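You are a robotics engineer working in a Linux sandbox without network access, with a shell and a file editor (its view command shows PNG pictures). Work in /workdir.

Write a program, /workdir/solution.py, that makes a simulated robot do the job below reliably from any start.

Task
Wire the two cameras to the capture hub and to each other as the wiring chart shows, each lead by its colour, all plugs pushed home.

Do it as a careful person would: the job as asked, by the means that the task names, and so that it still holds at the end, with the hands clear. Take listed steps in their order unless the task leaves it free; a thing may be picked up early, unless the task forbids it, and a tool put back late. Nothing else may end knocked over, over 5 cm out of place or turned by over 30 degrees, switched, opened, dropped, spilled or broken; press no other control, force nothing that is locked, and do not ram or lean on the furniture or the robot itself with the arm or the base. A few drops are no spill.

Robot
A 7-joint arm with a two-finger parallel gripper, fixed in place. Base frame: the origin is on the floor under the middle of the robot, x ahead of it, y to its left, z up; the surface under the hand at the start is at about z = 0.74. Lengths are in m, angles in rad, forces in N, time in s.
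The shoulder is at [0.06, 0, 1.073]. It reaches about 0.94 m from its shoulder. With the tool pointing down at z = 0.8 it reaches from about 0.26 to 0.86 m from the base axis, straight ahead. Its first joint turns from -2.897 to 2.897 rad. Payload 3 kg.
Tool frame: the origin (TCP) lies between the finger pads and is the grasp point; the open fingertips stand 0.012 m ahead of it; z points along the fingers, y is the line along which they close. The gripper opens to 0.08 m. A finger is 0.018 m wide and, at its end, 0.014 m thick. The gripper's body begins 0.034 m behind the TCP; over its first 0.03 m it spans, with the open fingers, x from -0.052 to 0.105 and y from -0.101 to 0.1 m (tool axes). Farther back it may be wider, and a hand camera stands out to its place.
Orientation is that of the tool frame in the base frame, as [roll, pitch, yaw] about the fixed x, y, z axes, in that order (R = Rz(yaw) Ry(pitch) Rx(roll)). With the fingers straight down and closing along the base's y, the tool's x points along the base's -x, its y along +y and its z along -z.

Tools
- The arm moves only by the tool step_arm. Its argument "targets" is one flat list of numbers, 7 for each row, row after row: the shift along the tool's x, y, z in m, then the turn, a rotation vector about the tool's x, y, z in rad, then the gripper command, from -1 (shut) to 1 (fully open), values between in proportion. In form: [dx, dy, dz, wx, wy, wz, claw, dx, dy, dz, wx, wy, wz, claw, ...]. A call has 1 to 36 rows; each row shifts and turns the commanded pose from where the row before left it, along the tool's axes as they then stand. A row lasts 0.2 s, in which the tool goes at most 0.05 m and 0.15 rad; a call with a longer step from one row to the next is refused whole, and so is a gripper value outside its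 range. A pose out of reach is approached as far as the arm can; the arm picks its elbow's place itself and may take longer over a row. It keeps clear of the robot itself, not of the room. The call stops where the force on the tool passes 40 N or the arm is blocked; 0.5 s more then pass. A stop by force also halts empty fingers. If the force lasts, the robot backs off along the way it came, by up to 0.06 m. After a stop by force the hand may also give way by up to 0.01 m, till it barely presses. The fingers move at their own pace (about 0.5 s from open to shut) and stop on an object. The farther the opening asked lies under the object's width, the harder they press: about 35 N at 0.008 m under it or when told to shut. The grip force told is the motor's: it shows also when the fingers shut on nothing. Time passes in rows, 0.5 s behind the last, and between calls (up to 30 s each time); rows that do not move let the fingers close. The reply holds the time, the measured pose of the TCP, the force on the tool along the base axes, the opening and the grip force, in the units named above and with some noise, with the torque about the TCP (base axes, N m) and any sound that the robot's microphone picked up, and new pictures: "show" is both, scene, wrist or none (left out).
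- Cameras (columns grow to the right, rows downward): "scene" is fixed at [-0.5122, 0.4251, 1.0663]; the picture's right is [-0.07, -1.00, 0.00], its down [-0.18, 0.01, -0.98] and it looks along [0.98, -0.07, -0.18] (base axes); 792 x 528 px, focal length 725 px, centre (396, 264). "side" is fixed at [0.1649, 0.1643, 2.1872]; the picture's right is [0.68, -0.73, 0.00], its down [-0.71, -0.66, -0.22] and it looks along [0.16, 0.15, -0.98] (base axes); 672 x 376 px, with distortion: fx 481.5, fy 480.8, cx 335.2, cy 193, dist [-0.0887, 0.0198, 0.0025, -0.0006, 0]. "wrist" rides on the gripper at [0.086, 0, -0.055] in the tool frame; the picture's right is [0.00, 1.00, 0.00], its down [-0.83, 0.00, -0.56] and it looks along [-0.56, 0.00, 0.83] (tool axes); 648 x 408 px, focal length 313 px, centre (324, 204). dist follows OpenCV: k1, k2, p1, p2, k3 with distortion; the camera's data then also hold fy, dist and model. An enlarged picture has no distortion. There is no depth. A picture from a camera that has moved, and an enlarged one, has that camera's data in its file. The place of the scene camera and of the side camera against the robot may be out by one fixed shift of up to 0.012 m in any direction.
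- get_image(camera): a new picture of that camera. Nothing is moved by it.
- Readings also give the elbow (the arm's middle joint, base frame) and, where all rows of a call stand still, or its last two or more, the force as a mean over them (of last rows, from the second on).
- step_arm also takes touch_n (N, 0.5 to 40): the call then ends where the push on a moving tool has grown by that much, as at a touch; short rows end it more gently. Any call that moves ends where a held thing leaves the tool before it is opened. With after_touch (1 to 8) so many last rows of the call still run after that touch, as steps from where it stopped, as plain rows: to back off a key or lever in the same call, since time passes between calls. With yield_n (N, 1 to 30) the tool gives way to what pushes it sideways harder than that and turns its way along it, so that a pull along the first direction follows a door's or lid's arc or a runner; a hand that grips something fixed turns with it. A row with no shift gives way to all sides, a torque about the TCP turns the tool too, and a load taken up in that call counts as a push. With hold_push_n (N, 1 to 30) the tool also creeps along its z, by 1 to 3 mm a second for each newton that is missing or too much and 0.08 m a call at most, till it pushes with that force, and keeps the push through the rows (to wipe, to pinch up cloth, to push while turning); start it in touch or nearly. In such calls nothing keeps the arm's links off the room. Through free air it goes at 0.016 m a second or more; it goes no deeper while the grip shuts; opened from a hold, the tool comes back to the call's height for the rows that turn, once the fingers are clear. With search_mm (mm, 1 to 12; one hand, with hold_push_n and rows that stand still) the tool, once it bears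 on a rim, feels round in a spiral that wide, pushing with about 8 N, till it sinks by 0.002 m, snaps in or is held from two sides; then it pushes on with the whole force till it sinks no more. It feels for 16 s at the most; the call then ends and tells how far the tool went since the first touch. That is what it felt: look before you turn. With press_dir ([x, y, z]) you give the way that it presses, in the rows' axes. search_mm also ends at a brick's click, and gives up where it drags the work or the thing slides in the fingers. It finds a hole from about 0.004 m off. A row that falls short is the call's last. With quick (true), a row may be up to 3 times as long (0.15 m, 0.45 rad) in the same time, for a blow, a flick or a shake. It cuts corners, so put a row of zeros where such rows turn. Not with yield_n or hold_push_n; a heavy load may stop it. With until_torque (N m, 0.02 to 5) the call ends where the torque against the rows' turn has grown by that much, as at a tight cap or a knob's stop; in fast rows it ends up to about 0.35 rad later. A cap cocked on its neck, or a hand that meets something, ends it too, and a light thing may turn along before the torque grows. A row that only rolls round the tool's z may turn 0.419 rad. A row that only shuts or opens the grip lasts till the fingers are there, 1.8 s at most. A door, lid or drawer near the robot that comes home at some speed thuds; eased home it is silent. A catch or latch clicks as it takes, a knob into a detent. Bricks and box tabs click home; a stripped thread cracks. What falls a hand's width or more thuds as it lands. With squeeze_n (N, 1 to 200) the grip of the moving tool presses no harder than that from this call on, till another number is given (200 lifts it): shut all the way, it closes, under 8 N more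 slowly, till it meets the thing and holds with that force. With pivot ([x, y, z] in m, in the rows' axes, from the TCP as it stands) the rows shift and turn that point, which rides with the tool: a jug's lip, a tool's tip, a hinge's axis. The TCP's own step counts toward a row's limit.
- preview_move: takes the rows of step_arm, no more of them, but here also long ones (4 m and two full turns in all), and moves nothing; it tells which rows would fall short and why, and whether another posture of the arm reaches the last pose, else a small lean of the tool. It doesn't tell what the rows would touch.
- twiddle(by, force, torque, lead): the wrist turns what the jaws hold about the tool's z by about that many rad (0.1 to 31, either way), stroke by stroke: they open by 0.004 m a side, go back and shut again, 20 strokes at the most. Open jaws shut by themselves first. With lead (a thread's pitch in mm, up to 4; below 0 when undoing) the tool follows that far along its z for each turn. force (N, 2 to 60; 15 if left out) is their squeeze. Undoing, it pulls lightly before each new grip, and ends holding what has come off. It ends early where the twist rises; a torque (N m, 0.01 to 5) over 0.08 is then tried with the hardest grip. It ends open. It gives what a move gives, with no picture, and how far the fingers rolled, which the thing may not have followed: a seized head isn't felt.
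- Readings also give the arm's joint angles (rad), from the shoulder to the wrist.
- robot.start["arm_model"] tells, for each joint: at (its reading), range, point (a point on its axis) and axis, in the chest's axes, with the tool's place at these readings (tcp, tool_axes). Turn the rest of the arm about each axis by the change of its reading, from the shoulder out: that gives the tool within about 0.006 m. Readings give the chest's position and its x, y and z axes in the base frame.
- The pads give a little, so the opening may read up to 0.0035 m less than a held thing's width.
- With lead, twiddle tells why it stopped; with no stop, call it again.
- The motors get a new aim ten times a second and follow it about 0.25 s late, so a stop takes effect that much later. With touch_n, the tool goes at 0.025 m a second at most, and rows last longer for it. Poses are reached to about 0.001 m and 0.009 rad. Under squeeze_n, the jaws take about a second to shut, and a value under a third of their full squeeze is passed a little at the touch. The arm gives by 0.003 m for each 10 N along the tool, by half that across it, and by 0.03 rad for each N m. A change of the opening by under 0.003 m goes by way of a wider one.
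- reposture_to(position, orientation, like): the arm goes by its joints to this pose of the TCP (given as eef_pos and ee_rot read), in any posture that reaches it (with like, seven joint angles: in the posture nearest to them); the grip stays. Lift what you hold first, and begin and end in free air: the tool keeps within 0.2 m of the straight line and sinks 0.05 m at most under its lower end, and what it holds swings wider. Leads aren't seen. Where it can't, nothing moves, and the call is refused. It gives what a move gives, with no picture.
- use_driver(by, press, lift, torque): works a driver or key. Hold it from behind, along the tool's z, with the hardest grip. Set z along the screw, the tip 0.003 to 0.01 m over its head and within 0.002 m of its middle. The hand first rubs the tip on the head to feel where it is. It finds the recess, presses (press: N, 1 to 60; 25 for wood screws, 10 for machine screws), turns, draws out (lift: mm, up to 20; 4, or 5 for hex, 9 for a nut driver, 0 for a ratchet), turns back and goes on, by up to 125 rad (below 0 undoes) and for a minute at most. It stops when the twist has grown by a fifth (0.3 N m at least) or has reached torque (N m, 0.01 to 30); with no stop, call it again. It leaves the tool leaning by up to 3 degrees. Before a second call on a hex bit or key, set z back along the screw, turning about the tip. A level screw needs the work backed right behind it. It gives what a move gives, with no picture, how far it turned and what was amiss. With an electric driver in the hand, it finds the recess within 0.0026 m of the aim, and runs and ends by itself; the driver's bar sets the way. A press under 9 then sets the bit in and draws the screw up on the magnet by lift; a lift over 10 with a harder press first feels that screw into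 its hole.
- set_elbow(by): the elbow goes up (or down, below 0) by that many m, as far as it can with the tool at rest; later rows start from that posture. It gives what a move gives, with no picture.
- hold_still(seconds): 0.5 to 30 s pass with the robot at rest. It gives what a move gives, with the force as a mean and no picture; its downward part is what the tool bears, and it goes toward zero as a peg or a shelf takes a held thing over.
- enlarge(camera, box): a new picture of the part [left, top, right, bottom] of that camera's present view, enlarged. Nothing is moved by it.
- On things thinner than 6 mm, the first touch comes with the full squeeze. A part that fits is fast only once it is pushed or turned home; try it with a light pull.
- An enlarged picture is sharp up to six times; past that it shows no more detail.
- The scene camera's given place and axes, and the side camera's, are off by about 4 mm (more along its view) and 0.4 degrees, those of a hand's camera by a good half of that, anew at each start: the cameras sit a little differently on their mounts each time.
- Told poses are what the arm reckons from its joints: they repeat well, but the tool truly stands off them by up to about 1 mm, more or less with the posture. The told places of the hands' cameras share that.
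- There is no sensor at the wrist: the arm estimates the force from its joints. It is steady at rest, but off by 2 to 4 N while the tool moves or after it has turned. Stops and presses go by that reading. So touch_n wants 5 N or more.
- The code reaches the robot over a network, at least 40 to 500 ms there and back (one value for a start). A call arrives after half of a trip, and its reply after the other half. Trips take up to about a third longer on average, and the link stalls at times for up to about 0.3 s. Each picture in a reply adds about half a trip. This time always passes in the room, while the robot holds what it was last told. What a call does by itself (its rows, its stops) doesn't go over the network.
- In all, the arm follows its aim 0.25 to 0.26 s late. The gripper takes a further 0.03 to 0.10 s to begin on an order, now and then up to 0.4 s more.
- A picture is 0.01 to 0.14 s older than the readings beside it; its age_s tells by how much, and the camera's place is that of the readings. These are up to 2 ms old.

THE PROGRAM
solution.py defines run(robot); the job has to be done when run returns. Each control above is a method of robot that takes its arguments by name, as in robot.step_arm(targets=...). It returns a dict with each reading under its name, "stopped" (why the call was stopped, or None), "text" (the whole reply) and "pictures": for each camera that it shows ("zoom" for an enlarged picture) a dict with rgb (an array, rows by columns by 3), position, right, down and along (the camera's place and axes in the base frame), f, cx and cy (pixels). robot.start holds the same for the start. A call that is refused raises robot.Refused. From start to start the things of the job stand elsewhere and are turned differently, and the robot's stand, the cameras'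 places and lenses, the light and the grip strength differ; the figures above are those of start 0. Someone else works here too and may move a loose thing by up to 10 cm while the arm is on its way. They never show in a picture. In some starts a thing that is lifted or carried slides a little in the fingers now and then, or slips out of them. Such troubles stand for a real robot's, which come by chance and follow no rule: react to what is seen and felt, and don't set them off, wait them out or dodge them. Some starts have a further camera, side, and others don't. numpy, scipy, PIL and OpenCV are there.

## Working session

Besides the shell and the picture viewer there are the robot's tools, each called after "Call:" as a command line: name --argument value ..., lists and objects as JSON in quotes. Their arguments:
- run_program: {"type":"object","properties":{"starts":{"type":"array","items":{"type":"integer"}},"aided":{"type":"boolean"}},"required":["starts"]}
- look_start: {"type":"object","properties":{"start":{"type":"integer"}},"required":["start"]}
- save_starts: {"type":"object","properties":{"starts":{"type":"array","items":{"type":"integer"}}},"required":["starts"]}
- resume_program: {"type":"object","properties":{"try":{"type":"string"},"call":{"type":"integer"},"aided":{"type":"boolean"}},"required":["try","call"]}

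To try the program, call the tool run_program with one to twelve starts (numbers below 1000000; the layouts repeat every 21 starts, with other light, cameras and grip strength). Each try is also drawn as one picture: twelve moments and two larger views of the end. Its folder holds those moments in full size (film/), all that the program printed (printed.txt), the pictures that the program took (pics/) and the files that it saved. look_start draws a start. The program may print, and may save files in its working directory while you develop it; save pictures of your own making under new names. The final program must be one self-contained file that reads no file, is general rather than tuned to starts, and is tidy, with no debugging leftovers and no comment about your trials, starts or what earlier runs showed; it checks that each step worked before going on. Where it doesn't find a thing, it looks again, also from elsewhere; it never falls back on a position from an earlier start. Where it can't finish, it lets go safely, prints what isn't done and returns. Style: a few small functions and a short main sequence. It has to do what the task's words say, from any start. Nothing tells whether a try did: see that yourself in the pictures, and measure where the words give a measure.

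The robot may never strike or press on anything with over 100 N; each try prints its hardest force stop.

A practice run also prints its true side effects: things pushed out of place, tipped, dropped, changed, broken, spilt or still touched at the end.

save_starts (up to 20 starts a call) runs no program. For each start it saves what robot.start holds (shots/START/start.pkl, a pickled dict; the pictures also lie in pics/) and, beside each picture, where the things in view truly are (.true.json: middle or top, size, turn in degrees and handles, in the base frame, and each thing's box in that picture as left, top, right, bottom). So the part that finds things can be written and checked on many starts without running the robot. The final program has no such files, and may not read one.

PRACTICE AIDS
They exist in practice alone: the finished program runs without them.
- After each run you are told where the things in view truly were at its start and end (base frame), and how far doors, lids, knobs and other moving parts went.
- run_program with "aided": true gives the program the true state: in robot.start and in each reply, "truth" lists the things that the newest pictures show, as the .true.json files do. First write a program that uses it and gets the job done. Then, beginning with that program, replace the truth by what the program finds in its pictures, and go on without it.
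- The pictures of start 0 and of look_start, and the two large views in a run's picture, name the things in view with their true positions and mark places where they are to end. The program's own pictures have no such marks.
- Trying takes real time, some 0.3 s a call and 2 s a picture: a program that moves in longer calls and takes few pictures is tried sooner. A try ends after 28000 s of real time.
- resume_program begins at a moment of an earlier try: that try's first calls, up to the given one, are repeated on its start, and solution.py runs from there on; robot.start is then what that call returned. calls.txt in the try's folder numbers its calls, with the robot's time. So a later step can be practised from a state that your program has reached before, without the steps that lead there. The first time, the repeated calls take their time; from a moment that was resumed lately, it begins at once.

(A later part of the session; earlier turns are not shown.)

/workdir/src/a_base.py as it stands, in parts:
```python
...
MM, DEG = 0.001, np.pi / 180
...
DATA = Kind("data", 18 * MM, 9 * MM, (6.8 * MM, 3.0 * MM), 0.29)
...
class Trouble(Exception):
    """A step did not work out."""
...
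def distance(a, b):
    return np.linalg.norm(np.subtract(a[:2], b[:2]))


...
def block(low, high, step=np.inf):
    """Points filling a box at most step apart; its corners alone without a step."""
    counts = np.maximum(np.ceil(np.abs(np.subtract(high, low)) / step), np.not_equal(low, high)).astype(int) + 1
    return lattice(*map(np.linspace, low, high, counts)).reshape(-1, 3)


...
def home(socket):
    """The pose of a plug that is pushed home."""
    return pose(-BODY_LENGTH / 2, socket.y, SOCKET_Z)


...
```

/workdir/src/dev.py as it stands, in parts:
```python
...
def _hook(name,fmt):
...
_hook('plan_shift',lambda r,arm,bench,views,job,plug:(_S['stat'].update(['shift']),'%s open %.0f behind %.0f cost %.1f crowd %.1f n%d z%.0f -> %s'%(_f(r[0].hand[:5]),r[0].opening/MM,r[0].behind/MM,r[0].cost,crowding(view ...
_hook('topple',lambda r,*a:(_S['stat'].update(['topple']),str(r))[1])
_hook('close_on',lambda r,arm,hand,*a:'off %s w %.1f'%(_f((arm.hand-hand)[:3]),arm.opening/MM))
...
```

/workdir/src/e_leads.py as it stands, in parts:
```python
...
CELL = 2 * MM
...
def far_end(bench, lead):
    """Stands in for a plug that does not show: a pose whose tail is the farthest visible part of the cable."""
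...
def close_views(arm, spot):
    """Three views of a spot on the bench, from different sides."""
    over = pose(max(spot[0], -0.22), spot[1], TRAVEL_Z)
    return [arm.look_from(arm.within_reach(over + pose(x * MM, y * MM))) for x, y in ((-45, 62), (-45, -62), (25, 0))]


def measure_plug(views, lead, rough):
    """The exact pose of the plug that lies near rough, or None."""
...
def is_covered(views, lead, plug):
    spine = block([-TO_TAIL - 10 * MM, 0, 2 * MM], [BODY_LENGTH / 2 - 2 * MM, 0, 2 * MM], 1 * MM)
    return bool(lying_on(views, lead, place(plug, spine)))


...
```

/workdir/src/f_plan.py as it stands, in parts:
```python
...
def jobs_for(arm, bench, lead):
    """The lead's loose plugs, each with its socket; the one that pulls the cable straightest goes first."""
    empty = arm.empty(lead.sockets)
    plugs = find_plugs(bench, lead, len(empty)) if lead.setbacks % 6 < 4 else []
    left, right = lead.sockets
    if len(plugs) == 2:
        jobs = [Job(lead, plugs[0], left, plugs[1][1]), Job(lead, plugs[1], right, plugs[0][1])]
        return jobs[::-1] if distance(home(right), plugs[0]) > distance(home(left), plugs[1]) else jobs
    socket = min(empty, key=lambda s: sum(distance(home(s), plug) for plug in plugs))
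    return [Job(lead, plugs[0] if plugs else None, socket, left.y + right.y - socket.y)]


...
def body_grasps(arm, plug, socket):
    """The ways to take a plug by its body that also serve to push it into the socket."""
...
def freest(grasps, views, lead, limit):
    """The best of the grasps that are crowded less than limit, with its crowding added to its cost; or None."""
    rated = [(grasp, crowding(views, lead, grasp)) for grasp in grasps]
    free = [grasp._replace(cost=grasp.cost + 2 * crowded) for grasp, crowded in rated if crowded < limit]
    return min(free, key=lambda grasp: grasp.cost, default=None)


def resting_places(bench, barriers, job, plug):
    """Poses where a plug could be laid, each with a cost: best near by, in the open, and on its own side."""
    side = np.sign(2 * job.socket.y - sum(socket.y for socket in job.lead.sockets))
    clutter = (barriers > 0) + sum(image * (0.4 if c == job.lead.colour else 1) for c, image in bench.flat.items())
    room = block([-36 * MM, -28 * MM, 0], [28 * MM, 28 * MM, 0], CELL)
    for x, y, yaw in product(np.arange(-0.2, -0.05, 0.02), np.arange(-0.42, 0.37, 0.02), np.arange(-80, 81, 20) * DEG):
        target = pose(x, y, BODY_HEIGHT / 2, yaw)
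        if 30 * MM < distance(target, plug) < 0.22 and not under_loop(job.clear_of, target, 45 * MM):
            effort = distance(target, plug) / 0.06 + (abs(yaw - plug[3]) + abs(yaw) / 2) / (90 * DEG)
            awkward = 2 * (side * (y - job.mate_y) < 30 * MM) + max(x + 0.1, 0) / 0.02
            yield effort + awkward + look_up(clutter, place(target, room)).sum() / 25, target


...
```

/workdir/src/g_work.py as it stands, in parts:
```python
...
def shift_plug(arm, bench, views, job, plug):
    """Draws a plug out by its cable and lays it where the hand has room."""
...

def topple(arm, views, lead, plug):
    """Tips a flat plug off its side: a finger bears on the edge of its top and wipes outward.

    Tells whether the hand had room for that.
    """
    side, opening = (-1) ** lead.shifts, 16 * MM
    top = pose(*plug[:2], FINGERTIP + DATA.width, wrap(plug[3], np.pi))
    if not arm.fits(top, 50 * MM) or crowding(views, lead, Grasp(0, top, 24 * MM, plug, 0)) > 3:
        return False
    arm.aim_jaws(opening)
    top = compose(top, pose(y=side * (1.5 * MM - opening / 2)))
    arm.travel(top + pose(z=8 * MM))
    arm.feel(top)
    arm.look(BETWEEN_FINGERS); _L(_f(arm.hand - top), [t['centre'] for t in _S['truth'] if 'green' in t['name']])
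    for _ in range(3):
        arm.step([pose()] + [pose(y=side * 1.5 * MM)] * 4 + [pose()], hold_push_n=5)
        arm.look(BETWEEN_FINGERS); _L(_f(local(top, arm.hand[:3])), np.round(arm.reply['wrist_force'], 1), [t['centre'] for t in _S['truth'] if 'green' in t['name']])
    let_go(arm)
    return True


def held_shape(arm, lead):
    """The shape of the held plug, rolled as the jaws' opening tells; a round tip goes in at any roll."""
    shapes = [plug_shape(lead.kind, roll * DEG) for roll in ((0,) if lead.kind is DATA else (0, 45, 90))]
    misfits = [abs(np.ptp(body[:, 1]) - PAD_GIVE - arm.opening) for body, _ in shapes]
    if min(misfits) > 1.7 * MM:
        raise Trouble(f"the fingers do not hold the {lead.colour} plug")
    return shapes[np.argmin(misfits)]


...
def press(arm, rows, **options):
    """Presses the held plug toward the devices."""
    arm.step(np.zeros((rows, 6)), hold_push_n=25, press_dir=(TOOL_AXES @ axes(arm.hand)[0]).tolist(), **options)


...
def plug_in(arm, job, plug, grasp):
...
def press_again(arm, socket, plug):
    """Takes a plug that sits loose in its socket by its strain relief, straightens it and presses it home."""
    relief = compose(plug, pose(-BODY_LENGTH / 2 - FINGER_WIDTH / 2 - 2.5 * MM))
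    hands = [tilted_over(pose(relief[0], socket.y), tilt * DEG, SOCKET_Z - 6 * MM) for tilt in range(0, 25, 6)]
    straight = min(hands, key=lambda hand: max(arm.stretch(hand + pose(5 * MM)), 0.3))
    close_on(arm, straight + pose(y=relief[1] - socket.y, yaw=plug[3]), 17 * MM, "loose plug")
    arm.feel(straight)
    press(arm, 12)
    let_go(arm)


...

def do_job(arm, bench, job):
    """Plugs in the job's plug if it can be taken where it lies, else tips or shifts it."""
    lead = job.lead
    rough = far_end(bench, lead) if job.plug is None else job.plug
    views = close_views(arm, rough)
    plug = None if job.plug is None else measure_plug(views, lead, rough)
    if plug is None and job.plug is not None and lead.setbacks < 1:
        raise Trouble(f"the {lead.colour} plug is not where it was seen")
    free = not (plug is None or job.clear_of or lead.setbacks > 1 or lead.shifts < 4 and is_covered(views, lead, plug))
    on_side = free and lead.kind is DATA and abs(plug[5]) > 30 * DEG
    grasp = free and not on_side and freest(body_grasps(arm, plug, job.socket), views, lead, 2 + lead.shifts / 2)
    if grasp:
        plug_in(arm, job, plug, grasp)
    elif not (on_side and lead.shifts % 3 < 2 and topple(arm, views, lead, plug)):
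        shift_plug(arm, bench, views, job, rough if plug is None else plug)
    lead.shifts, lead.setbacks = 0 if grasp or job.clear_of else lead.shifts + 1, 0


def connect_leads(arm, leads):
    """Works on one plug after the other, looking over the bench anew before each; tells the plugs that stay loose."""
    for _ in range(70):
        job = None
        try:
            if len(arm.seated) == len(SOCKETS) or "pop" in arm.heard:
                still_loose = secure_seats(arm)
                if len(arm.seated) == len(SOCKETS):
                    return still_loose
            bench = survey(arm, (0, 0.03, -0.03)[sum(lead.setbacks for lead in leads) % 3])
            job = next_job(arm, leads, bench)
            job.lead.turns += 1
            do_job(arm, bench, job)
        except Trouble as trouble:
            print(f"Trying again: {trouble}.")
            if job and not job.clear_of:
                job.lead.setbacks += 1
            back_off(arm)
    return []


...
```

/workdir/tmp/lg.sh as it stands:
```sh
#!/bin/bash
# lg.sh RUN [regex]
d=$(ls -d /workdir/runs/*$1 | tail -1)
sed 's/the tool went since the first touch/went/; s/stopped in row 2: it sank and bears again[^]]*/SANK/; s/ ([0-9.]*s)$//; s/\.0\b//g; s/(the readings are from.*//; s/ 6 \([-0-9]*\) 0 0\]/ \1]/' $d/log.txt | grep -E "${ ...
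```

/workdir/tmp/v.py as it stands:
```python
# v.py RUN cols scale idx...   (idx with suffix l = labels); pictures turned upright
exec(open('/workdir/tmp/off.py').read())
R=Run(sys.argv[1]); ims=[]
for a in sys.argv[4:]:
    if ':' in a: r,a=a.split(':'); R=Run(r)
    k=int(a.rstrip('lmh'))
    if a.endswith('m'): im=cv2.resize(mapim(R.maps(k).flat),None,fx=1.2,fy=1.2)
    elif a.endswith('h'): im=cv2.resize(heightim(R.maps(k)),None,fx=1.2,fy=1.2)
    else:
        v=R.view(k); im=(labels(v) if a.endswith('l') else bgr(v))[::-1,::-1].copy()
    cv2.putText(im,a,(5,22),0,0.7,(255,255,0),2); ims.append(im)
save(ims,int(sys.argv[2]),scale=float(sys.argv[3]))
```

Call:
resume_program --try "012_start3" --call 233 --aided true

```text
start 3: the program ran to its end; ended at 420 s after 52 calls; force stops 0; side effects: none; picture: runs/017_start3/film.png
truly, at the start (base frame, m): red lead middle [0.148, 0.631, 0.742]; red plug middle [0.12, 0.73, 0.746], turned -10.0 degrees; red plug middle [0.21, 0.714, 0.746], turned -10.0 degrees; blue lead middle [0.287, 0.67, 0.743]; blue plug middle [0.307, 0.778, 0.746], turned -40.0 degrees; blue plug middle [0.391, 0.707, 0.746], turned -40.0 degrees; yellow lead middle [0.39, 0.457, 0.743]; yellow plug middle [0.389, 0.637, 0.746], turned -50.0 degrees; yellow plug middle [0.567, 0.426, 0.746], turned -50.0 degrees; green lead middle [0.635, 0.348, 0.743]; green plug middle [0.656, 0.455, 0.746], turned -41.0 degrees; green plug middle [0.739, 0.383, 0.746], turned -41.0 degrees; black lead middle [0.715, 0.127, 0.743]; black plug middle [0.682, 0.224, 0.746], turned -8.0 degrees; black plug middle [0.773, 0.212, 0.746], turned -8.0 degrees
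truly, at the end (base frame, m): red lead middle [0.146, 0.63, 0.741]; red plug middle [0.12, 0.73, 0.746], turned -10.0 degrees; red plug middle [0.209, 0.712, 0.746], turned -13.0 degrees; blue lead middle [0.402, 0.586, 0.78]; blue plug middle [0.41, 0.707, 0.79], turned -45.0 degrees; blue plug middle [0.521, 0.595, 0.79], turned -45.0 degrees; yellow lead middle [0.504, 0.491, 0.758]; yellow plug middle [0.435, 0.685, 0.79], turned -44.0 degrees; yellow plug middle [0.689, 0.431, 0.79], turned -45.0 degrees; green lead middle [0.584, 0.341, 0.751]; green plug middle [0.577, 0.27, 0.749], turned -149.0 degrees; green plug middle [0.684, 0.311, 0.746], turned -92.0 degrees; black lead middle [0.715, 0.127, 0.743]; black plug middle [0.682, 0.224, 0.746], turned -8.0 degrees; black plug middle [0.773, 0.212, 0.746], turned -8.0 degrees; lens module middle [0.896, 0.097, 0.754], turned -45.0 degrees
{'topple': 2}
```

```bash
cd /workdir; tmp/lg.sh 017_start3 | grep -v find_plugs | cut -c1-170
```

```text
 366 c10 v5 next_job >>> green [-204 -246 6 -96] -> 5 
 374.4 c16 v8 measure_plug [-203.5 -245.8 9.1 -97.7 0.8 -87.6] q 0.92 ERR [1.4 -0.1 0.1 39.3] tilt 90
 379.9 c19 v9 [0.7 -0.1 0.2 -0.2 0.2 0.2] [[0.577, 0.273, 0.749], [0.684, 0.311, 0.746]]
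 381.8 c21 v10 [-0.3 4.6 0.8] [-0.2  1.   5. ] [[0.575, 0.271, 0.75], [0.684, 0.311, 0.746]]
 383.6 c23 v11 [-0.2 11.4 -0.5] [-2.8  0.4  3.7] [[0.572, 0.269, 0.751], [0.684, 0.311, 0.746]]
 385.5 c25 v12 [-0.5 17.8 -6.5] [-1.5  0.3  1.7] [[0.57, 0.267, 0.749], [0.684, 0.311, 0.746]]
 386.8 c26 v12 topple True
 397.5 c36 v17 next_job >>> green [-214 -244 6 -108] -> 5 
 407.3 c42 v20 measure_plug [-212.9 -244.8 9.4 -103 0.9 -87.4] q 0.90 ERR [1.1 0.2 0.4 21] tilt 90
 412.7 c45 v21 [-0.2 0.3 0.6 0.1 0 -0.2] [[0.57, 0.267, 0.749], [0.684, 0.311, 0.746]]
 414.5 c47 v22 [-0 -7 -0.1] [-0.8 -0.5  4.6] [[0.574, 0.269, 0.751], [0.684, 0.311, 0.746]]
 416.4 c49 v23 [-0 -11.9 -4.3] [ 0.  -0.9  1.1] [[0.574, 0.268, 0.751], [0.684, 0.311, 0.746]]
 418.2 c51 v24 [-0.1 -19.5 -4.7] [-1.2 -0.5  5.6] [[0.579, 0.271, 0.748], [0.684, 0.311, 0.746]]
 419.5 c52 v24 topple True
```

```bash
cd /workdir && python tmp/v.py 017_start3 4 0.6 9 10 11 12 21 22 23 24 && cp tmp/a.png tmp/b.png && python tmp/v.py 017_start3 3 0.7 5 6 7 17 18 19
```

```text
Traceback (most recent call last):
  File "/workdir/tmp/v.py", line 10, in <module>
    v=R.view(k); im=(labels(v) if a.endswith('l') else bgr(v))[::-1,::-1].copy()
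  File "<string>", line 48, in view
IndexError: list index out of range
```

View /workdir/tmp/b.png

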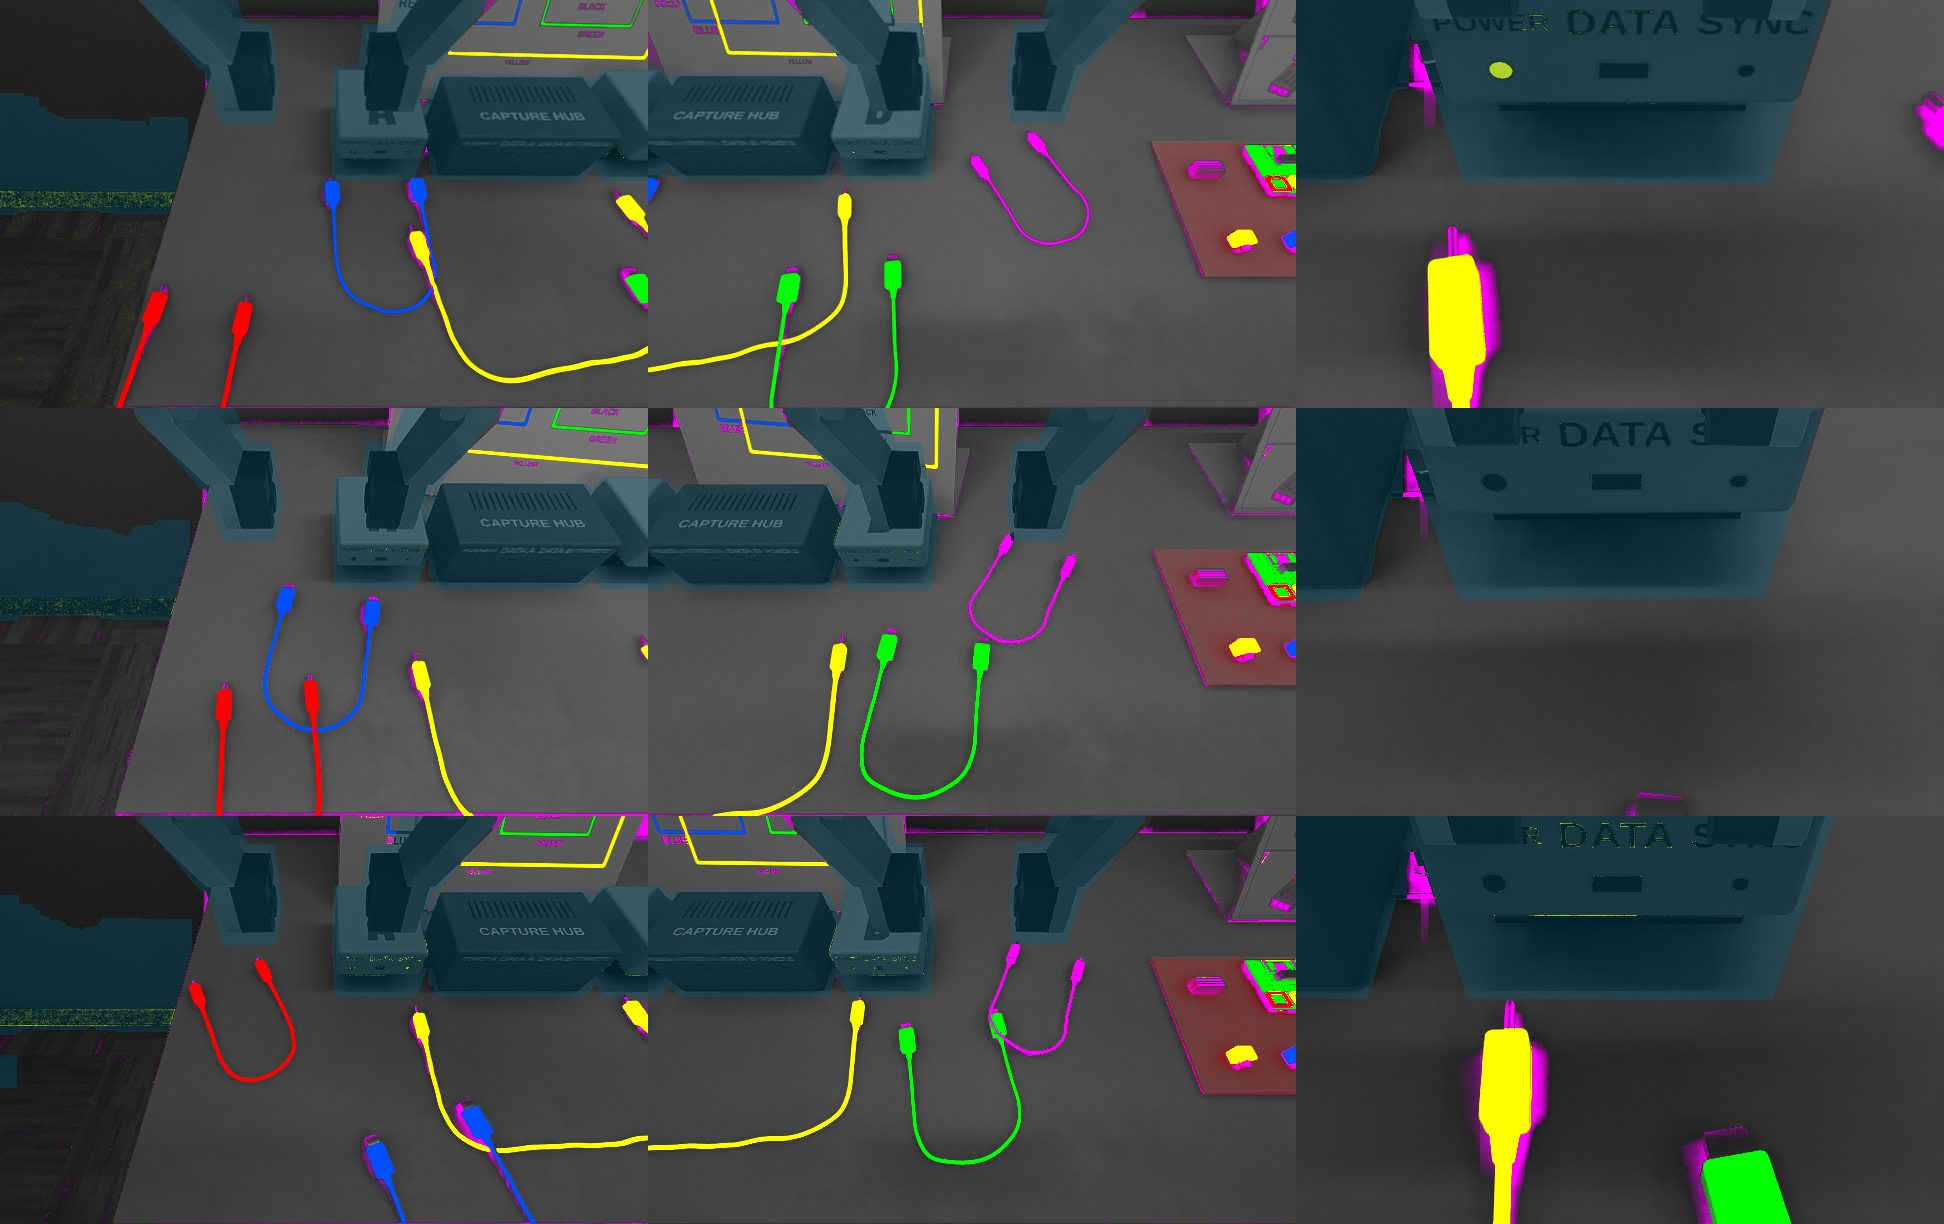

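View /workdir/tmp/a.png

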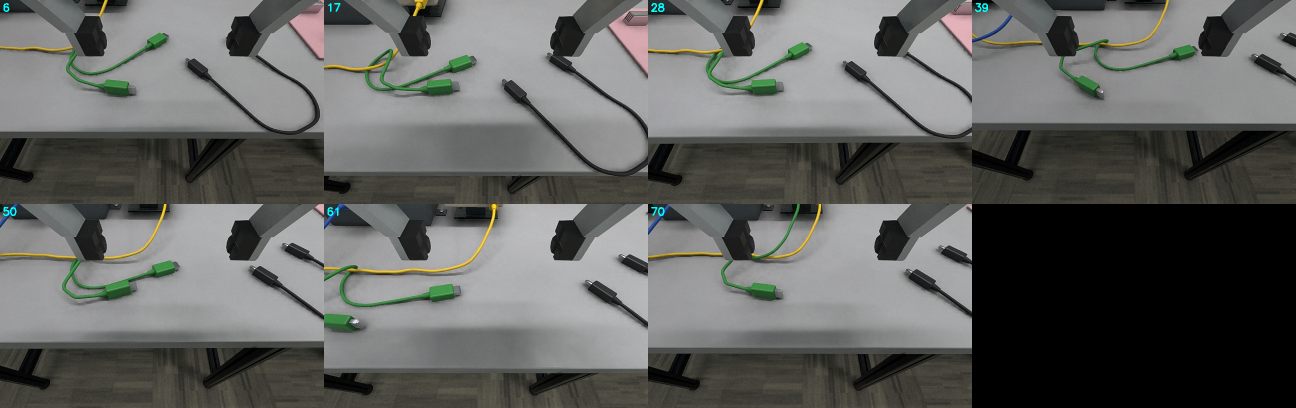

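```bash
cd /workdir && rm -f tmp/b.png; python tmp/v.py 017_start3 5 0.5 7 8 9 10 11 19 20 21 22 23
```

```text
(no output)
```

View /workdir/tmp/a.png

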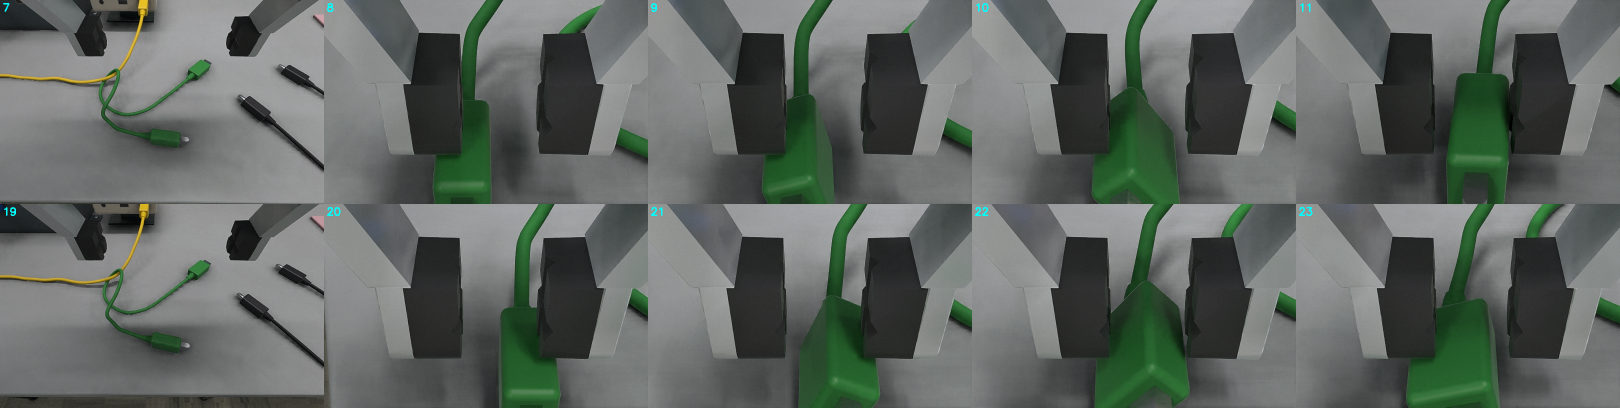

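```bash
cd /workdir
python - <<'E'
p='/workdir/src/g_work.py'; s=open(p).read()
a=s.index('def topple'); b=s.index('def held_shape')
s=s[:a]+s[b:]
s=s.replace("press(arm, 12)","press(arm, 24)")
a=s.index('def do_job'); b=s.index('def connect_leads')
s=s[:a]+'''def can_be_taken(views, job, plug):
    """Whether a plug that is due lies free, and flat if its tip is flat."""
    lead = job.lead
    if plug is None or job.clear_of or lead.setbacks > 1 or lead.kind is DATA and abs(plug[5]) > 30 * DEG:
        return False
    return lead.shifts > 3 or not is_covered(views, lead, plug)


def do_job(arm, bench, job):
    """Plugs in the job's plug if it can be taken where it lies, else shifts it."""
    lead = job.lead
    rough = far_end(bench, lead) if job.plug is None else job.plug
    views = close_views(arm, rough)
    plug = None if job.plug is None else measure_plug(views, lead, rough)
    if plug is None and job.plug is not None and lead.setbacks < 1:
        raise Trouble(f"the {lead.colour} plug is not where it was seen")
    grasps = body_grasps(arm, plug, job.socket) if can_be_taken(views, job, plug) else []
    grasp = freest(grasps, views, lead, 2 + lead.shifts / 2)
    if grasp:
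        plug_in(arm, job, plug, grasp)
    else:
        shift_plug(arm, bench, views, job, rough if plug is None else plug)
    lead.shifts, lead.setbacks = 0 if grasp or job.clear_of else lead.shifts + 1, 0


'''+s[b:]
open(p,'w').write(s)
p='/workdir/src/f_plan.py'; s=open(p).read()
s=s.replace('''        return jobs[::-1] if distance(home(right), plugs[0]) > distance(home(left), plugs[1]) else jobs
''','''        right_first = distance(home(right), plugs[0]) > distance(home(left), plugs[1])
        return jobs[::-1] if right_first != (lead.shifts % 6 > 2) else jobs
''')
s=s.replace('''    """The lead's loose plugs, each with its socket; the one that pulls the cable straightest goes first."""''',
'''    """The lead's loose plugs, each with its socket.

    The one that pulls the cable straightest goes first, unless shifting it again and again does not help.
    """''')
s=s.replace('''    room = block([-36 * MM, -28 * MM, 0], [28 * MM, 28 * MM, 0], CELL)
''','''    room = block([-36 * MM, -28 * MM, 0], [28 * MM, 28 * MM, 0], CELL)
    nearest = 30 * MM * (1 + max(job.lead.shifts - 1, 0) % 3)
''').replace("if 30 * MM < distance(target, plug) < 0.22","if nearest < distance(target, plug) < 0.22")
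open(p,'w').write(s)
p='/workdir/src/dev.py'; s=open(p).read()
s=''.join(l for l in s.splitlines(True) if not l.startswith("_hook('topple'"))
open(p,'w').write(s)
E
./build.sh dev
```

```text
1116 solution.py
```

Call:
run_program --starts '[3,8,9,11]' --aided true

```text
start 3: the program ran to its end; ended at 564 s after 382 calls; force stops 0; side effects: none; picture: runs/018_start3/film.png
truly, at the start (base frame, m): red lead middle [0.148, 0.631, 0.742]; red plug middle [0.12, 0.73, 0.746], turned -10.0 degrees; red plug middle [0.21, 0.714, 0.746], turned -10.0 degrees; blue lead middle [0.287, 0.67, 0.743]; blue plug middle [0.307, 0.778, 0.746], turned -40.0 degrees; blue plug middle [0.391, 0.707, 0.746], turned -40.0 degrees; yellow lead middle [0.39, 0.457, 0.743]; yellow plug middle [0.389, 0.637, 0.746], turned -50.0 degrees; yellow plug middle [0.567, 0.426, 0.746], turned -50.0 degrees; green lead middle [0.635, 0.348, 0.743]; green plug middle [0.656, 0.455, 0.746], turned -41.0 degrees; green plug middle [0.739, 0.383, 0.746], turned -41.0 degrees; black lead middle [0.715, 0.127, 0.743]; black plug middle [0.682, 0.224, 0.746], turned -8.0 degrees; black plug middle [0.773, 0.212, 0.746], turned -8.0 degrees
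truly, at the end (base frame, m): red lead middle [0.378, 0.616, 0.777]; red plug middle [0.386, 0.73, 0.791], turned -45.0 degrees; red plug middle [0.49, 0.626, 0.79], turned -45.0 degrees; blue lead middle [0.403, 0.587, 0.772]; blue plug middle [0.41, 0.706, 0.79], turned -44.0 degrees; blue plug middle [0.521, 0.595, 0.79], turned -45.0 degrees; yellow lead middle [0.502, 0.495, 0.758]; yellow plug middle [0.435, 0.685, 0.79], turned -44.0 degrees; yellow plug middle [0.69, 0.43, 0.79], turned -44.0 degrees; green lead middle [0.546, 0.445, 0.773]; green plug middle [0.553, 0.564, 0.79], turned -45.0 degrees; green plug middle [0.665, 0.452, 0.79], turned -44.0 degrees; black lead middle [0.547, 0.441, 0.777]; black plug middle [0.584, 0.533, 0.79], turned -45.0 degrees; black plug middle [0.641, 0.476, 0.791], turned -45.0 degrees; wiring chart middle [0.757, 0.731, 0.873], turned -47.0 degrees
All ten plugs are home.
{'shift': 3, 'push_False': 1, 'push_True': 10}

start 8: the program ran to its end; ended at 601 s after 405 calls; force stops 0; side effects: none; picture: runs/018_start8/film.png
truly, at the start (base frame, m): red lead middle [0.305, 0.695, 0.743]; red plug middle [0.326, 0.784, 0.746], turned -30.0 degrees; red plug middle [0.406, 0.738, 0.746], turned -30.0 degrees; blue lead middle [0.245, 0.531, 0.743]; blue plug middle [0.277, 0.636, 0.746], turned -47.0 degrees; blue plug middle [0.352, 0.556, 0.746], turned -47.0 degrees; yellow lead middle [0.391, 0.355, 0.743]; yellow plug middle [0.381, 0.535, 0.746], turned -47.0 degrees; yellow plug middle [0.57, 0.333, 0.746], turned -48.0 degrees; green lead middle [0.572, 0.284, 0.743]; green plug middle [0.555, 0.392, 0.746], turned -21.0 degrees; green plug middle [0.658, 0.352, 0.746],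 turned -21.0 degrees; black lead middle [0.735, 0.151, 0.743]; black plug middle [0.796, 0.234, 0.746], turned -63.0 degrees; black plug middle [0.838, 0.153, 0.746], turned -63.0 degrees
truly, at the end (base frame, m): red lead middle [0.371, 0.555, 0.777]; red plug middle [0.387, 0.659, 0.79], turned -45.0 degrees; red plug middle [0.49, 0.555, 0.791], turned -45.0 degrees; blue lead middle [0.403, 0.516, 0.773]; blue plug middle [0.41, 0.636, 0.79], turned -44.0 degrees; blue plug middle [0.521, 0.524, 0.79], turned -45.0 degrees; yellow lead middle [0.501, 0.422, 0.759]; yellow plug middle [0.435, 0.614, 0.79], turned -44.0 degrees; yellow plug middle [0.69, 0.36, 0.79], turned -44.0 degrees; green lead middle [0.546, 0.374, 0.772]; green plug middle [0.553, 0.493, 0.79], turned -45.0 degrees; green plug middle [0.665, 0.381, 0.79], turned -44.0 degrees; black lead middle [0.548, 0.37, 0.774]; black plug middle [0.584, 0.462, 0.79], turned -45.0 degrees; black plug middle [0.641, 0.405, 0.79], turned -45.0 degrees; wiring chart middle [0.759, 0.642, 0.873], turned -48.0 degrees
All ten plugs are home.
{'shift': 4, 'push_True': 10}

start 9: the program ran to its end; ended at 599 s after 351 calls; force stops 0; side effects: none; picture: runs/018_start9/film.png
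truly, at the start (base frame, m): red lead middle [0.089, 0.58, 0.743]; red plug middle [0.111, 0.681, 0.746], turned -38.0 degrees; red plug middle [0.183, 0.624, 0.746], turned -38.0 degrees; blue lead middle [0.214, 0.598, 0.745]; blue plug middle [0.189, 0.7, 0.746], turned -12.0 degrees; blue plug middle [0.297, 0.677, 0.746], turned -12.0 degrees; yellow lead middle [0.323, 0.432, 0.743]; yellow plug middle [0.293, 0.61, 0.746], turned -41.0 degrees; yellow plug middle [0.502, 0.43, 0.746], turned -41.0 degrees; green lead middle [0.484, 0.199, 0.743]; green plug middle [0.46, 0.306, 0.746], turned -18.0 degrees; green plug middle [0.565, 0.273, 0.746], turned -18.0 degrees; black lead middle [0.722, 0.178, 0.743]; black plug middle [0.689, 0.276, 0.746], turned -8.0 degrees; black plug middle [0.781, 0.264, 0.746], turned -8.0 degrees
truly, at the end (base frame, m): red lead middle [0.272, 0.581, 0.776]; red plug middle [0.28, 0.695, 0.79], turned -45.0 degrees; red plug middle [0.384, 0.591, 0.79], turned -45.0 degrees; blue lead middle [0.294, 0.555, 0.773]; blue plug middle [0.304, 0.67, 0.79], turned -43.0 degrees; blue plug middle [0.415, 0.56, 0.79], turned -45.0 degrees; yellow lead middle [0.397, 0.458, 0.757]; yellow plug middle [0.329, 0.649, 0.79], turned -43.0 degrees; yellow plug middle [0.583, 0.395, 0.79], turned -44.0 degrees; green lead middle [0.44, 0.41, 0.772]; green plug middle [0.447, 0.528, 0.79], turned -45.0 degrees; green plug middle [0.559, 0.416, 0.79], turned -43.0 degrees; black lead middle [0.442, 0.405, 0.773]; black plug middle [0.478, 0.497, 0.789], turned -45.0 degrees; black plug middle [0.535, 0.44, 0.79], turned -45.0 degrees; wiring chart middle [0.638, 0.728, 0.873], turned -39.0 degrees
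All ten plugs are home.
{'push_True': 10, 'shift': 2}

start 11: the program ran to its end; ended at 746 s after 413 calls; force stops 0; side effects: none; picture: runs/018_start11/film.png
truly, at the start (base frame, m): red lead middle [0.317, 0.705, 0.743]; red plug middle [0.382, 0.784, 0.746], turned -66.0 degrees; red plug middle [0.42, 0.7, 0.746], turned -66.0 degrees; blue lead middle [0.357, 0.42, 0.746]; blue plug middle [0.356, 0.531, 0.746], turned -30.0 degrees; blue plug middle [0.451, 0.476, 0.746], turned -29.0 degrees; yellow lead middle [0.41, 0.423, 0.743]; yellow plug middle [0.385, 0.601, 0.746], turned -42.0 degrees; yellow plug middle [0.59, 0.416, 0.746], turned -42.0 degrees; green lead middle [0.635, 0.162, 0.743]; green plug middle [0.623, 0.271, 0.746], turned -24.0 degrees; green plug middle [0.724, 0.226, 0.746], turned -24.0 degrees; black lead middle [0.766, 0.196, 0.743]; black plug middle [0.797, 0.301, 0.746], turned -52.0 degrees; black plug middle [0.854, 0.229, 0.746], turned -52.0 degrees
truly, at the end (base frame, m): red lead middle [0.414, 0.51, 0.775]; red plug middle [0.422, 0.624, 0.79], turned -45.0 degrees; red plug middle [0.526, 0.52, 0.79], turned -45.0 degrees; blue lead middle [0.438, 0.482, 0.772]; blue plug middle [0.445, 0.6, 0.79], turned -44.0 degrees; blue plug middle [0.557, 0.489, 0.789], turned -45.0 degrees; yellow lead middle [0.536, 0.387, 0.758]; yellow plug middle [0.47, 0.579, 0.79], turned -44.0 degrees; yellow plug middle [0.725, 0.324, 0.79], turned -45.0 degrees; green lead middle [0.582, 0.339, 0.771]; green plug middle [0.588, 0.457, 0.79], turned -44.0 degrees; green plug middle [0.7, 0.346, 0.79], turned -44.0 degrees; black lead middle [0.596, 0.324, 0.775]; black plug middle [0.619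, 0.427, 0.79], turned -45.0 degrees; black plug middle [0.676, 0.37, 0.79], turned -45.0 degrees; wiring chart middle [0.824, 0.635, 0.873], turned -45.0 degrees
All ten plugs are home.
{'shift': 4, 'push_True': 10}
```

```bash
cd /workdir; rm -rf src_v3a; cp -r src src_v3a; ls runs/018_start3; for s in 3 8 9 11; do echo "== $s"; tmp/lg.sh 018_start$s '>>>|PRINT|COVER|pop|False|again|loose_seats|plan_shift|far_end|thud' | cut -c1-150; done
```

```text
calls.txt
film
film.png
log.txt
pics
printed.txt
solution.py
views.pkl
== 3
  24.4 c22 v11 next_job >>> green [-20 -172 6 0] -> 5 CLEAR
  39.6 c34 v17 plan_shift [-58.4 -174.4 13.5 0 -0] open 16 behind 40 cost 1.2 crowd 0 n5 z30 -> [-220 -160 15 0]
  67 c51 v22 next_job >>> yellow [-104 -128 6 0] -> 9 
  98.2 c67 v26 push_home False off [-33.8 -0.4 19 -0 -0.1]
 120.8 c84 v32 next_job >>> yellow [-82 142 6 36] -> 2 
 158.9 c111 v41 next_job >>> blue [-24 194 6 0] -> 4 
 175.4 c123 v47 plan_shift [-77.8 189.9 13.5 0 -0] open 17 behind 50 cost 1.4 crowd 0 n5 z30 -> [-150 220 15 0]
 200.6 c140 v52 next_job >>> blue [-98 216 6 0] -> 4 
 239.5 c167 v61 next_job >>> blue [-152 162 6 48] -> 1 
 281.3 c194 v70 next_job >>> green [-180 -150 6 24] -> 5 
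 322.2 c221 v79 next_job >>> green [-104 -224 6 -48] -> 8 
 362.2 c248 v88 next_job >>> red [-150 330 6 36] -> 3 
 374.1 c260 v94 plan_shift [-193.3 302.1 13.5 30 -0] open 17 behind 50 cost 1.6 crowd 0 n5 z30 -> [-226.2 341.1 15 25.7]
 400.3 c277 v99 next_job >>> red [-180 364 6 24] -> 3 
 441.2 c304 v108 next_job >>> red [-214 210 6 96] -> 0 
 485.7 c331 v117 next_job >>> black [-164 -352 6 36] -> 6 
 524.4 c358 v126 next_job >>> black [-208 -222 6 -96] -> 7 
 562.2 c381 v133 loose_seats [0, 1, 2, 3, 4, 5, 6, 7, 8, 9] loose []
 564.3 c382 v133 PRINT All ten plugs are home.
== 8
  25.2 c22 v11 next_job >>> blue [-112 164 6 0] -> 4 CLEAR
  39.5 c34 v17 plan_shift [-152 165 13.5 -15 -0] open 20 behind 40 cost 1.4 crowd 0 n5 z30 -> [-160 200 15 -0]
  65.5 c51 v22 next_job >>> green [-86 -96 6 24] -> 5 CLEAR
  78.4 c63 v28 plan_shift [-121.5 -111 13.5 30 -0] open 18 behind 40 cost 1.7 crowd 0.2 n4 z30 -> [-217.6 -113.7 15 20]
 104 c80 v33 next_job >>> green [-44 -196 6 12] -> 8 CLEAR
 117.8 c92 v39 plan_shift [-81.3 -205.4 13.5 15 -0] open 17 behind 40 cost 1.3 crowd 0 n5 z30 -> [-137.2 -274.6 15 25.7]
 144.6 c109 v44 next_job >>> yellow [-124 -150 6 0] -> 9 
 184 c136 v53 next_job >>> yellow [-110 124 6 36] -> 2 
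 225.5 c163 v62 next_job >>> blue [-120 200 6 0] -> 4 
 269.8 c190 v71 next_job >>> blue [-122 230 6 60] -> 1 
 314.4 c217 v80 next_job >>> green [-184 -92 6 48] -> 5 
 355.4 c244 v89 next_job >>> green [-110 -222 6 -48] -> 8 
 396.6 c271 v98 next_job >>> red [56 254 6 12] -> 3 
 409.3 c283 v104 plan_shift [-52.1 259.4 13.5 -30 -0] open 19 behind 110 cost 3.1 crowd 0 n5 z30 -> [-210 220 15 -0]
 436.2 c300 v109 next_job >>> red [-106 246 6 36] -> 3 
 476.6 c327 v118 next_job >>> red [-138 268 6 84] -> 0 
 520.9 c354 v127 next_job >>> black [-24 -380 6 -24] -> 6 
 560.2 c381 v136 next_job >>> black [-168 -264 6 -84] -> 7 
 598.7 c404 v143 loose_seats [0, 1, 2, 3, 4, 5, 6, 7, 8, 9] loose []
 600.7 c405 v143 PRINT All ten plugs are home.
== 9
  35.2 c26 v13 next_job >>> yellow [-46 -132 6 0] -> 9 
  83.6 c53 v22 next_job >>> yellow [-66 140 6 24] -> 2 
 130.6 c80 v31 next_job >>> blue [-16 190 6 36] -> 4 
 147.6 c92 v37 plan_shift [-95.4 148.3 13.5 15 -0] open 15 behind 90 cost 2.6 crowd 0.1 n5 z30 -> [-186.3 177 15 3.5]
 176.7 c109 v42 next_job >>> blue [-98 176 6 12] -> 4 
 222.5 c136 v51 next_job >>> red [-128 204 6 0] -> 3 CLEAR
 239.9 c148 v57 plan_shift [-180 205.2 13.5 0 -0] open 15 behind 50 cost 1.4 crowd 0 n5 z30 -> [-210 260 15 0]
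 269.8 c165 v62 next_job >>> blue [-186 280 6 108] -> 1 
 323.5 c192 v71 next_job >>> green [-162 -190 6 24] -> 5 
 368.1 c219 v80 next_job >>> green [-130 -230 6 -60] -> 8 
 415.4 c246 v89 next_job >>> red [-160 254 6 0] -> 3 
 459.6 c273 v98 next_job >>> red [-156 258 6 72] -> 0 
 508.4 c300 v107 next_job >>> black [-24 -374 6 36] -> 6 
 554.2 c327 v116 next_job >>> black [-156 -262 6 -72] -> 7 
 595.7 c350 v123 loose_seats [0, 1, 2, 3, 4, 5, 6, 7, 8, 9] loose []
 598.5 c351 v123 PRINT All ten plugs are home.
== 11
  42.9 c30 v15 next_job >>> blue [-98 86 6 12] -> 4 CLEAR
  61.1 c42 v21 plan_shift [-146.3 74.2 13.5 15 -0] open 15 behind 50 cost 1.5 crowd 0 n5 z30 -> [-247 -97.1 15 20]
  93.4 c59 v26 next_job >>> green [-122 -178 6 24] -> 5 CLEAR
 111 c71 v32 plan_shift [-159.1 -193 13.5 15 -0] open 17 behind 40 cost 1.3 crowd 0 n5 z30 -> [-217.6 -173.7 15 20]
 143.3 c88 v37 next_job >>> yellow [-48 -54 6 0] -> 9 
 191.5 c115 v46 next_job >>> yellow [-88 162 6 48] -> 2 
 243.4 c142 v55 next_job >>> blue [-126 -12 6 -36] -> 1 
 293.4 c169 v64 next_job >>> blue [-196 -36 6 -84] -> 4 
 344.6 c196 v73 next_job >>> green [-182 -158 6 36] -> 5 
 394.7 c223 v82 next_job >>> green [-118 -222 6 -60] -> 8 
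 445.4 c250 v91 next_job >>> red [36 266 6 -24] -> 3 
 462.8 c262 v97 plan_shift [-18.6 289.1 13.5 -30 -0] open 19 behind 60 cost 1.9 crowd 0 n5 z30 -> [-156.4 280.5 15 -20]
 494.8 c279 v102 next_job >>> red [-104 258 6 -24] -> 3 
 546.4 c306 v111 next_job >>> red [-178 196 6 72] -> 0 
 598.2 c333 v120 next_job >>> black [24 -282 6 -12] -> 6 
 616.7 c345 v126 plan_shift [-37.6 -281.5 13.5 30 -0] open 20 behind 60 cost 2 crowd 0 n5 z30 -> [-158.8 -267.9 15 23.6]
 649 c362 v131 next_job >>> black [-96 -258 6 0] -> 6 
 698.6 c389 v140 next_job >>> black [-154 -200 6 -72] -> 7 
 743 c412 v147 loose_seats [0, 1, 2, 3, 4, 5, 6, 7, 8, 9] loose []
 745.8 c413 v147 PRINT All ten plugs are home.
```

View /workdir/runs/018_start11/film.png

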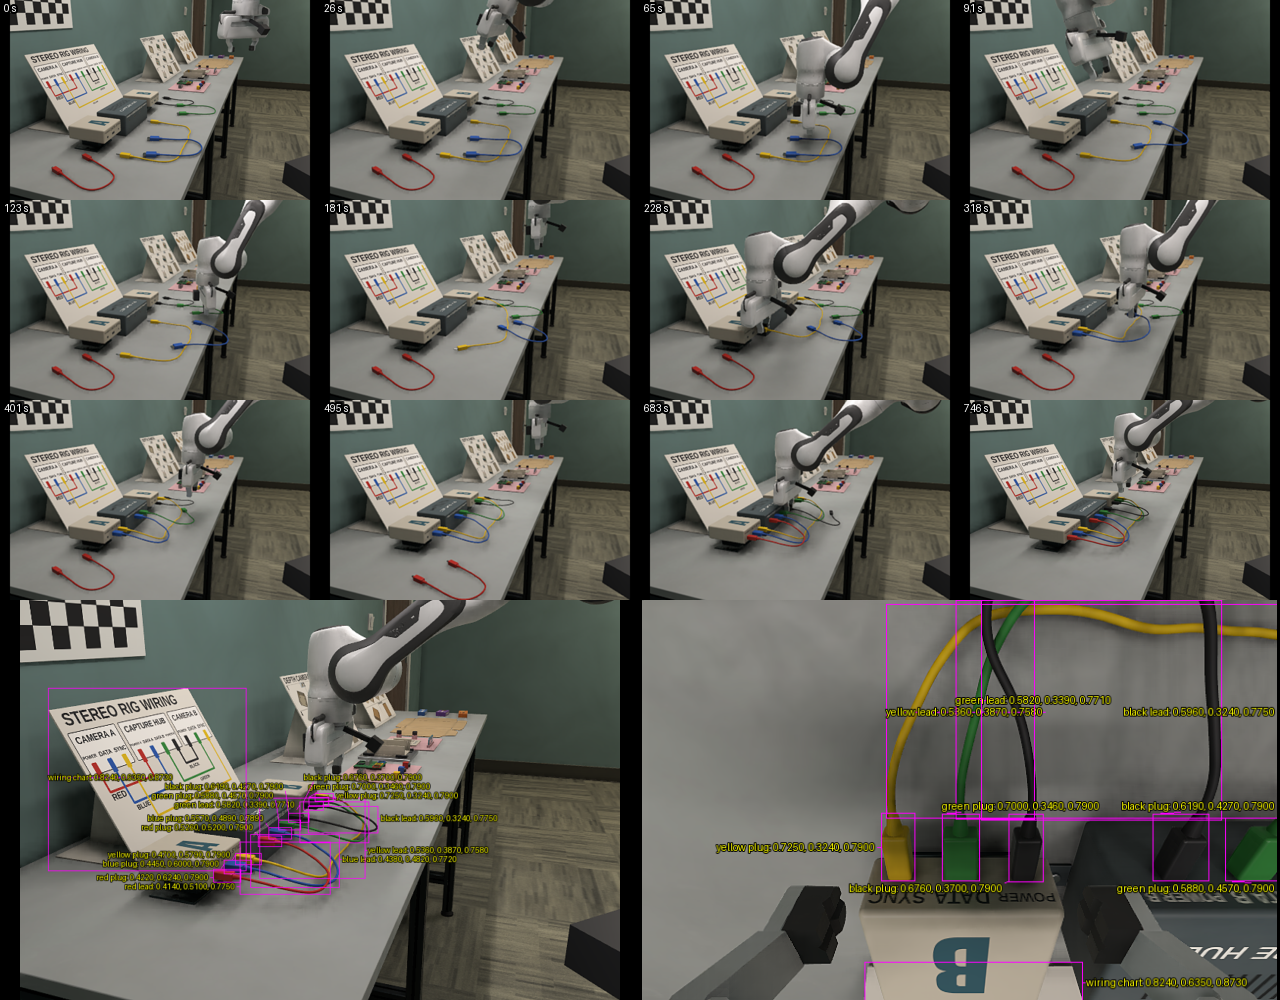

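```bash
cd /workdir && tmp/lg.sh 018_start3 | sed -n '/next_job >>> yellow \[-104/,/push_home True/p' | grep -v find_plugs | cut -c1-210
```

```text
  67 c51 v22 next_job >>> yellow [-104 -128 6 0] -> 9 
  76 c57 v25 measure_plug [-105 -129.5 6 -4.7 1.2 2.3] q 0.90 ERR [0.8 0.1 -0 0.4] tilt 90
  76 c57 v25 freest [-108.9 -129.2 15.4 -4.7 -6] cost 0 crowd 0.2
  82.5 c60 v25 close_on off [0.1 0.5 -0.3] w 12.2
  85.6 c63 v26 measure_grip [2.8 0.1 -9.6 -0.1 7.3] was [2.8 -0 -9.5 -0 7.4] q 0.80/0.00 w 12.1 ERR [0.4 -0.2 0.1 -0.2] tilt 88
  96.4 c66 v26    step [-24.1 -213.5 56.7 0.2 -5.3 -0] w 12.1 F [-1.3  0.4 -0.3] ['went: [0.0058, 0.0061, -0.0024]', 'SANK]
  98.2 c67 v26 push_home False off [-33.8 -0.4 19 -0 -0.1]
  99.3 c69 v27 measure_grip [2.9 -0.1 -9.7 -0 -1] was [2.8 0.1 -9.6 -0.1 7.3] q 0.59/0.97 w 12.1 ERR [0.6 -0.2 0.5 0.1] tilt 92
 107.4 c72 v27    step [-17.5 -213.4 60.1 -0.1 2.5 0.3] w 12.1 F [-0.8  0.6 -1.2] ['went: [0.0045, 0.0046, 0.0008]', 'heard: snap', 'SANK]
 107.4 c72 v27 push_home True off [0.2 -0.5 0.3 -0.1 1.5]
```

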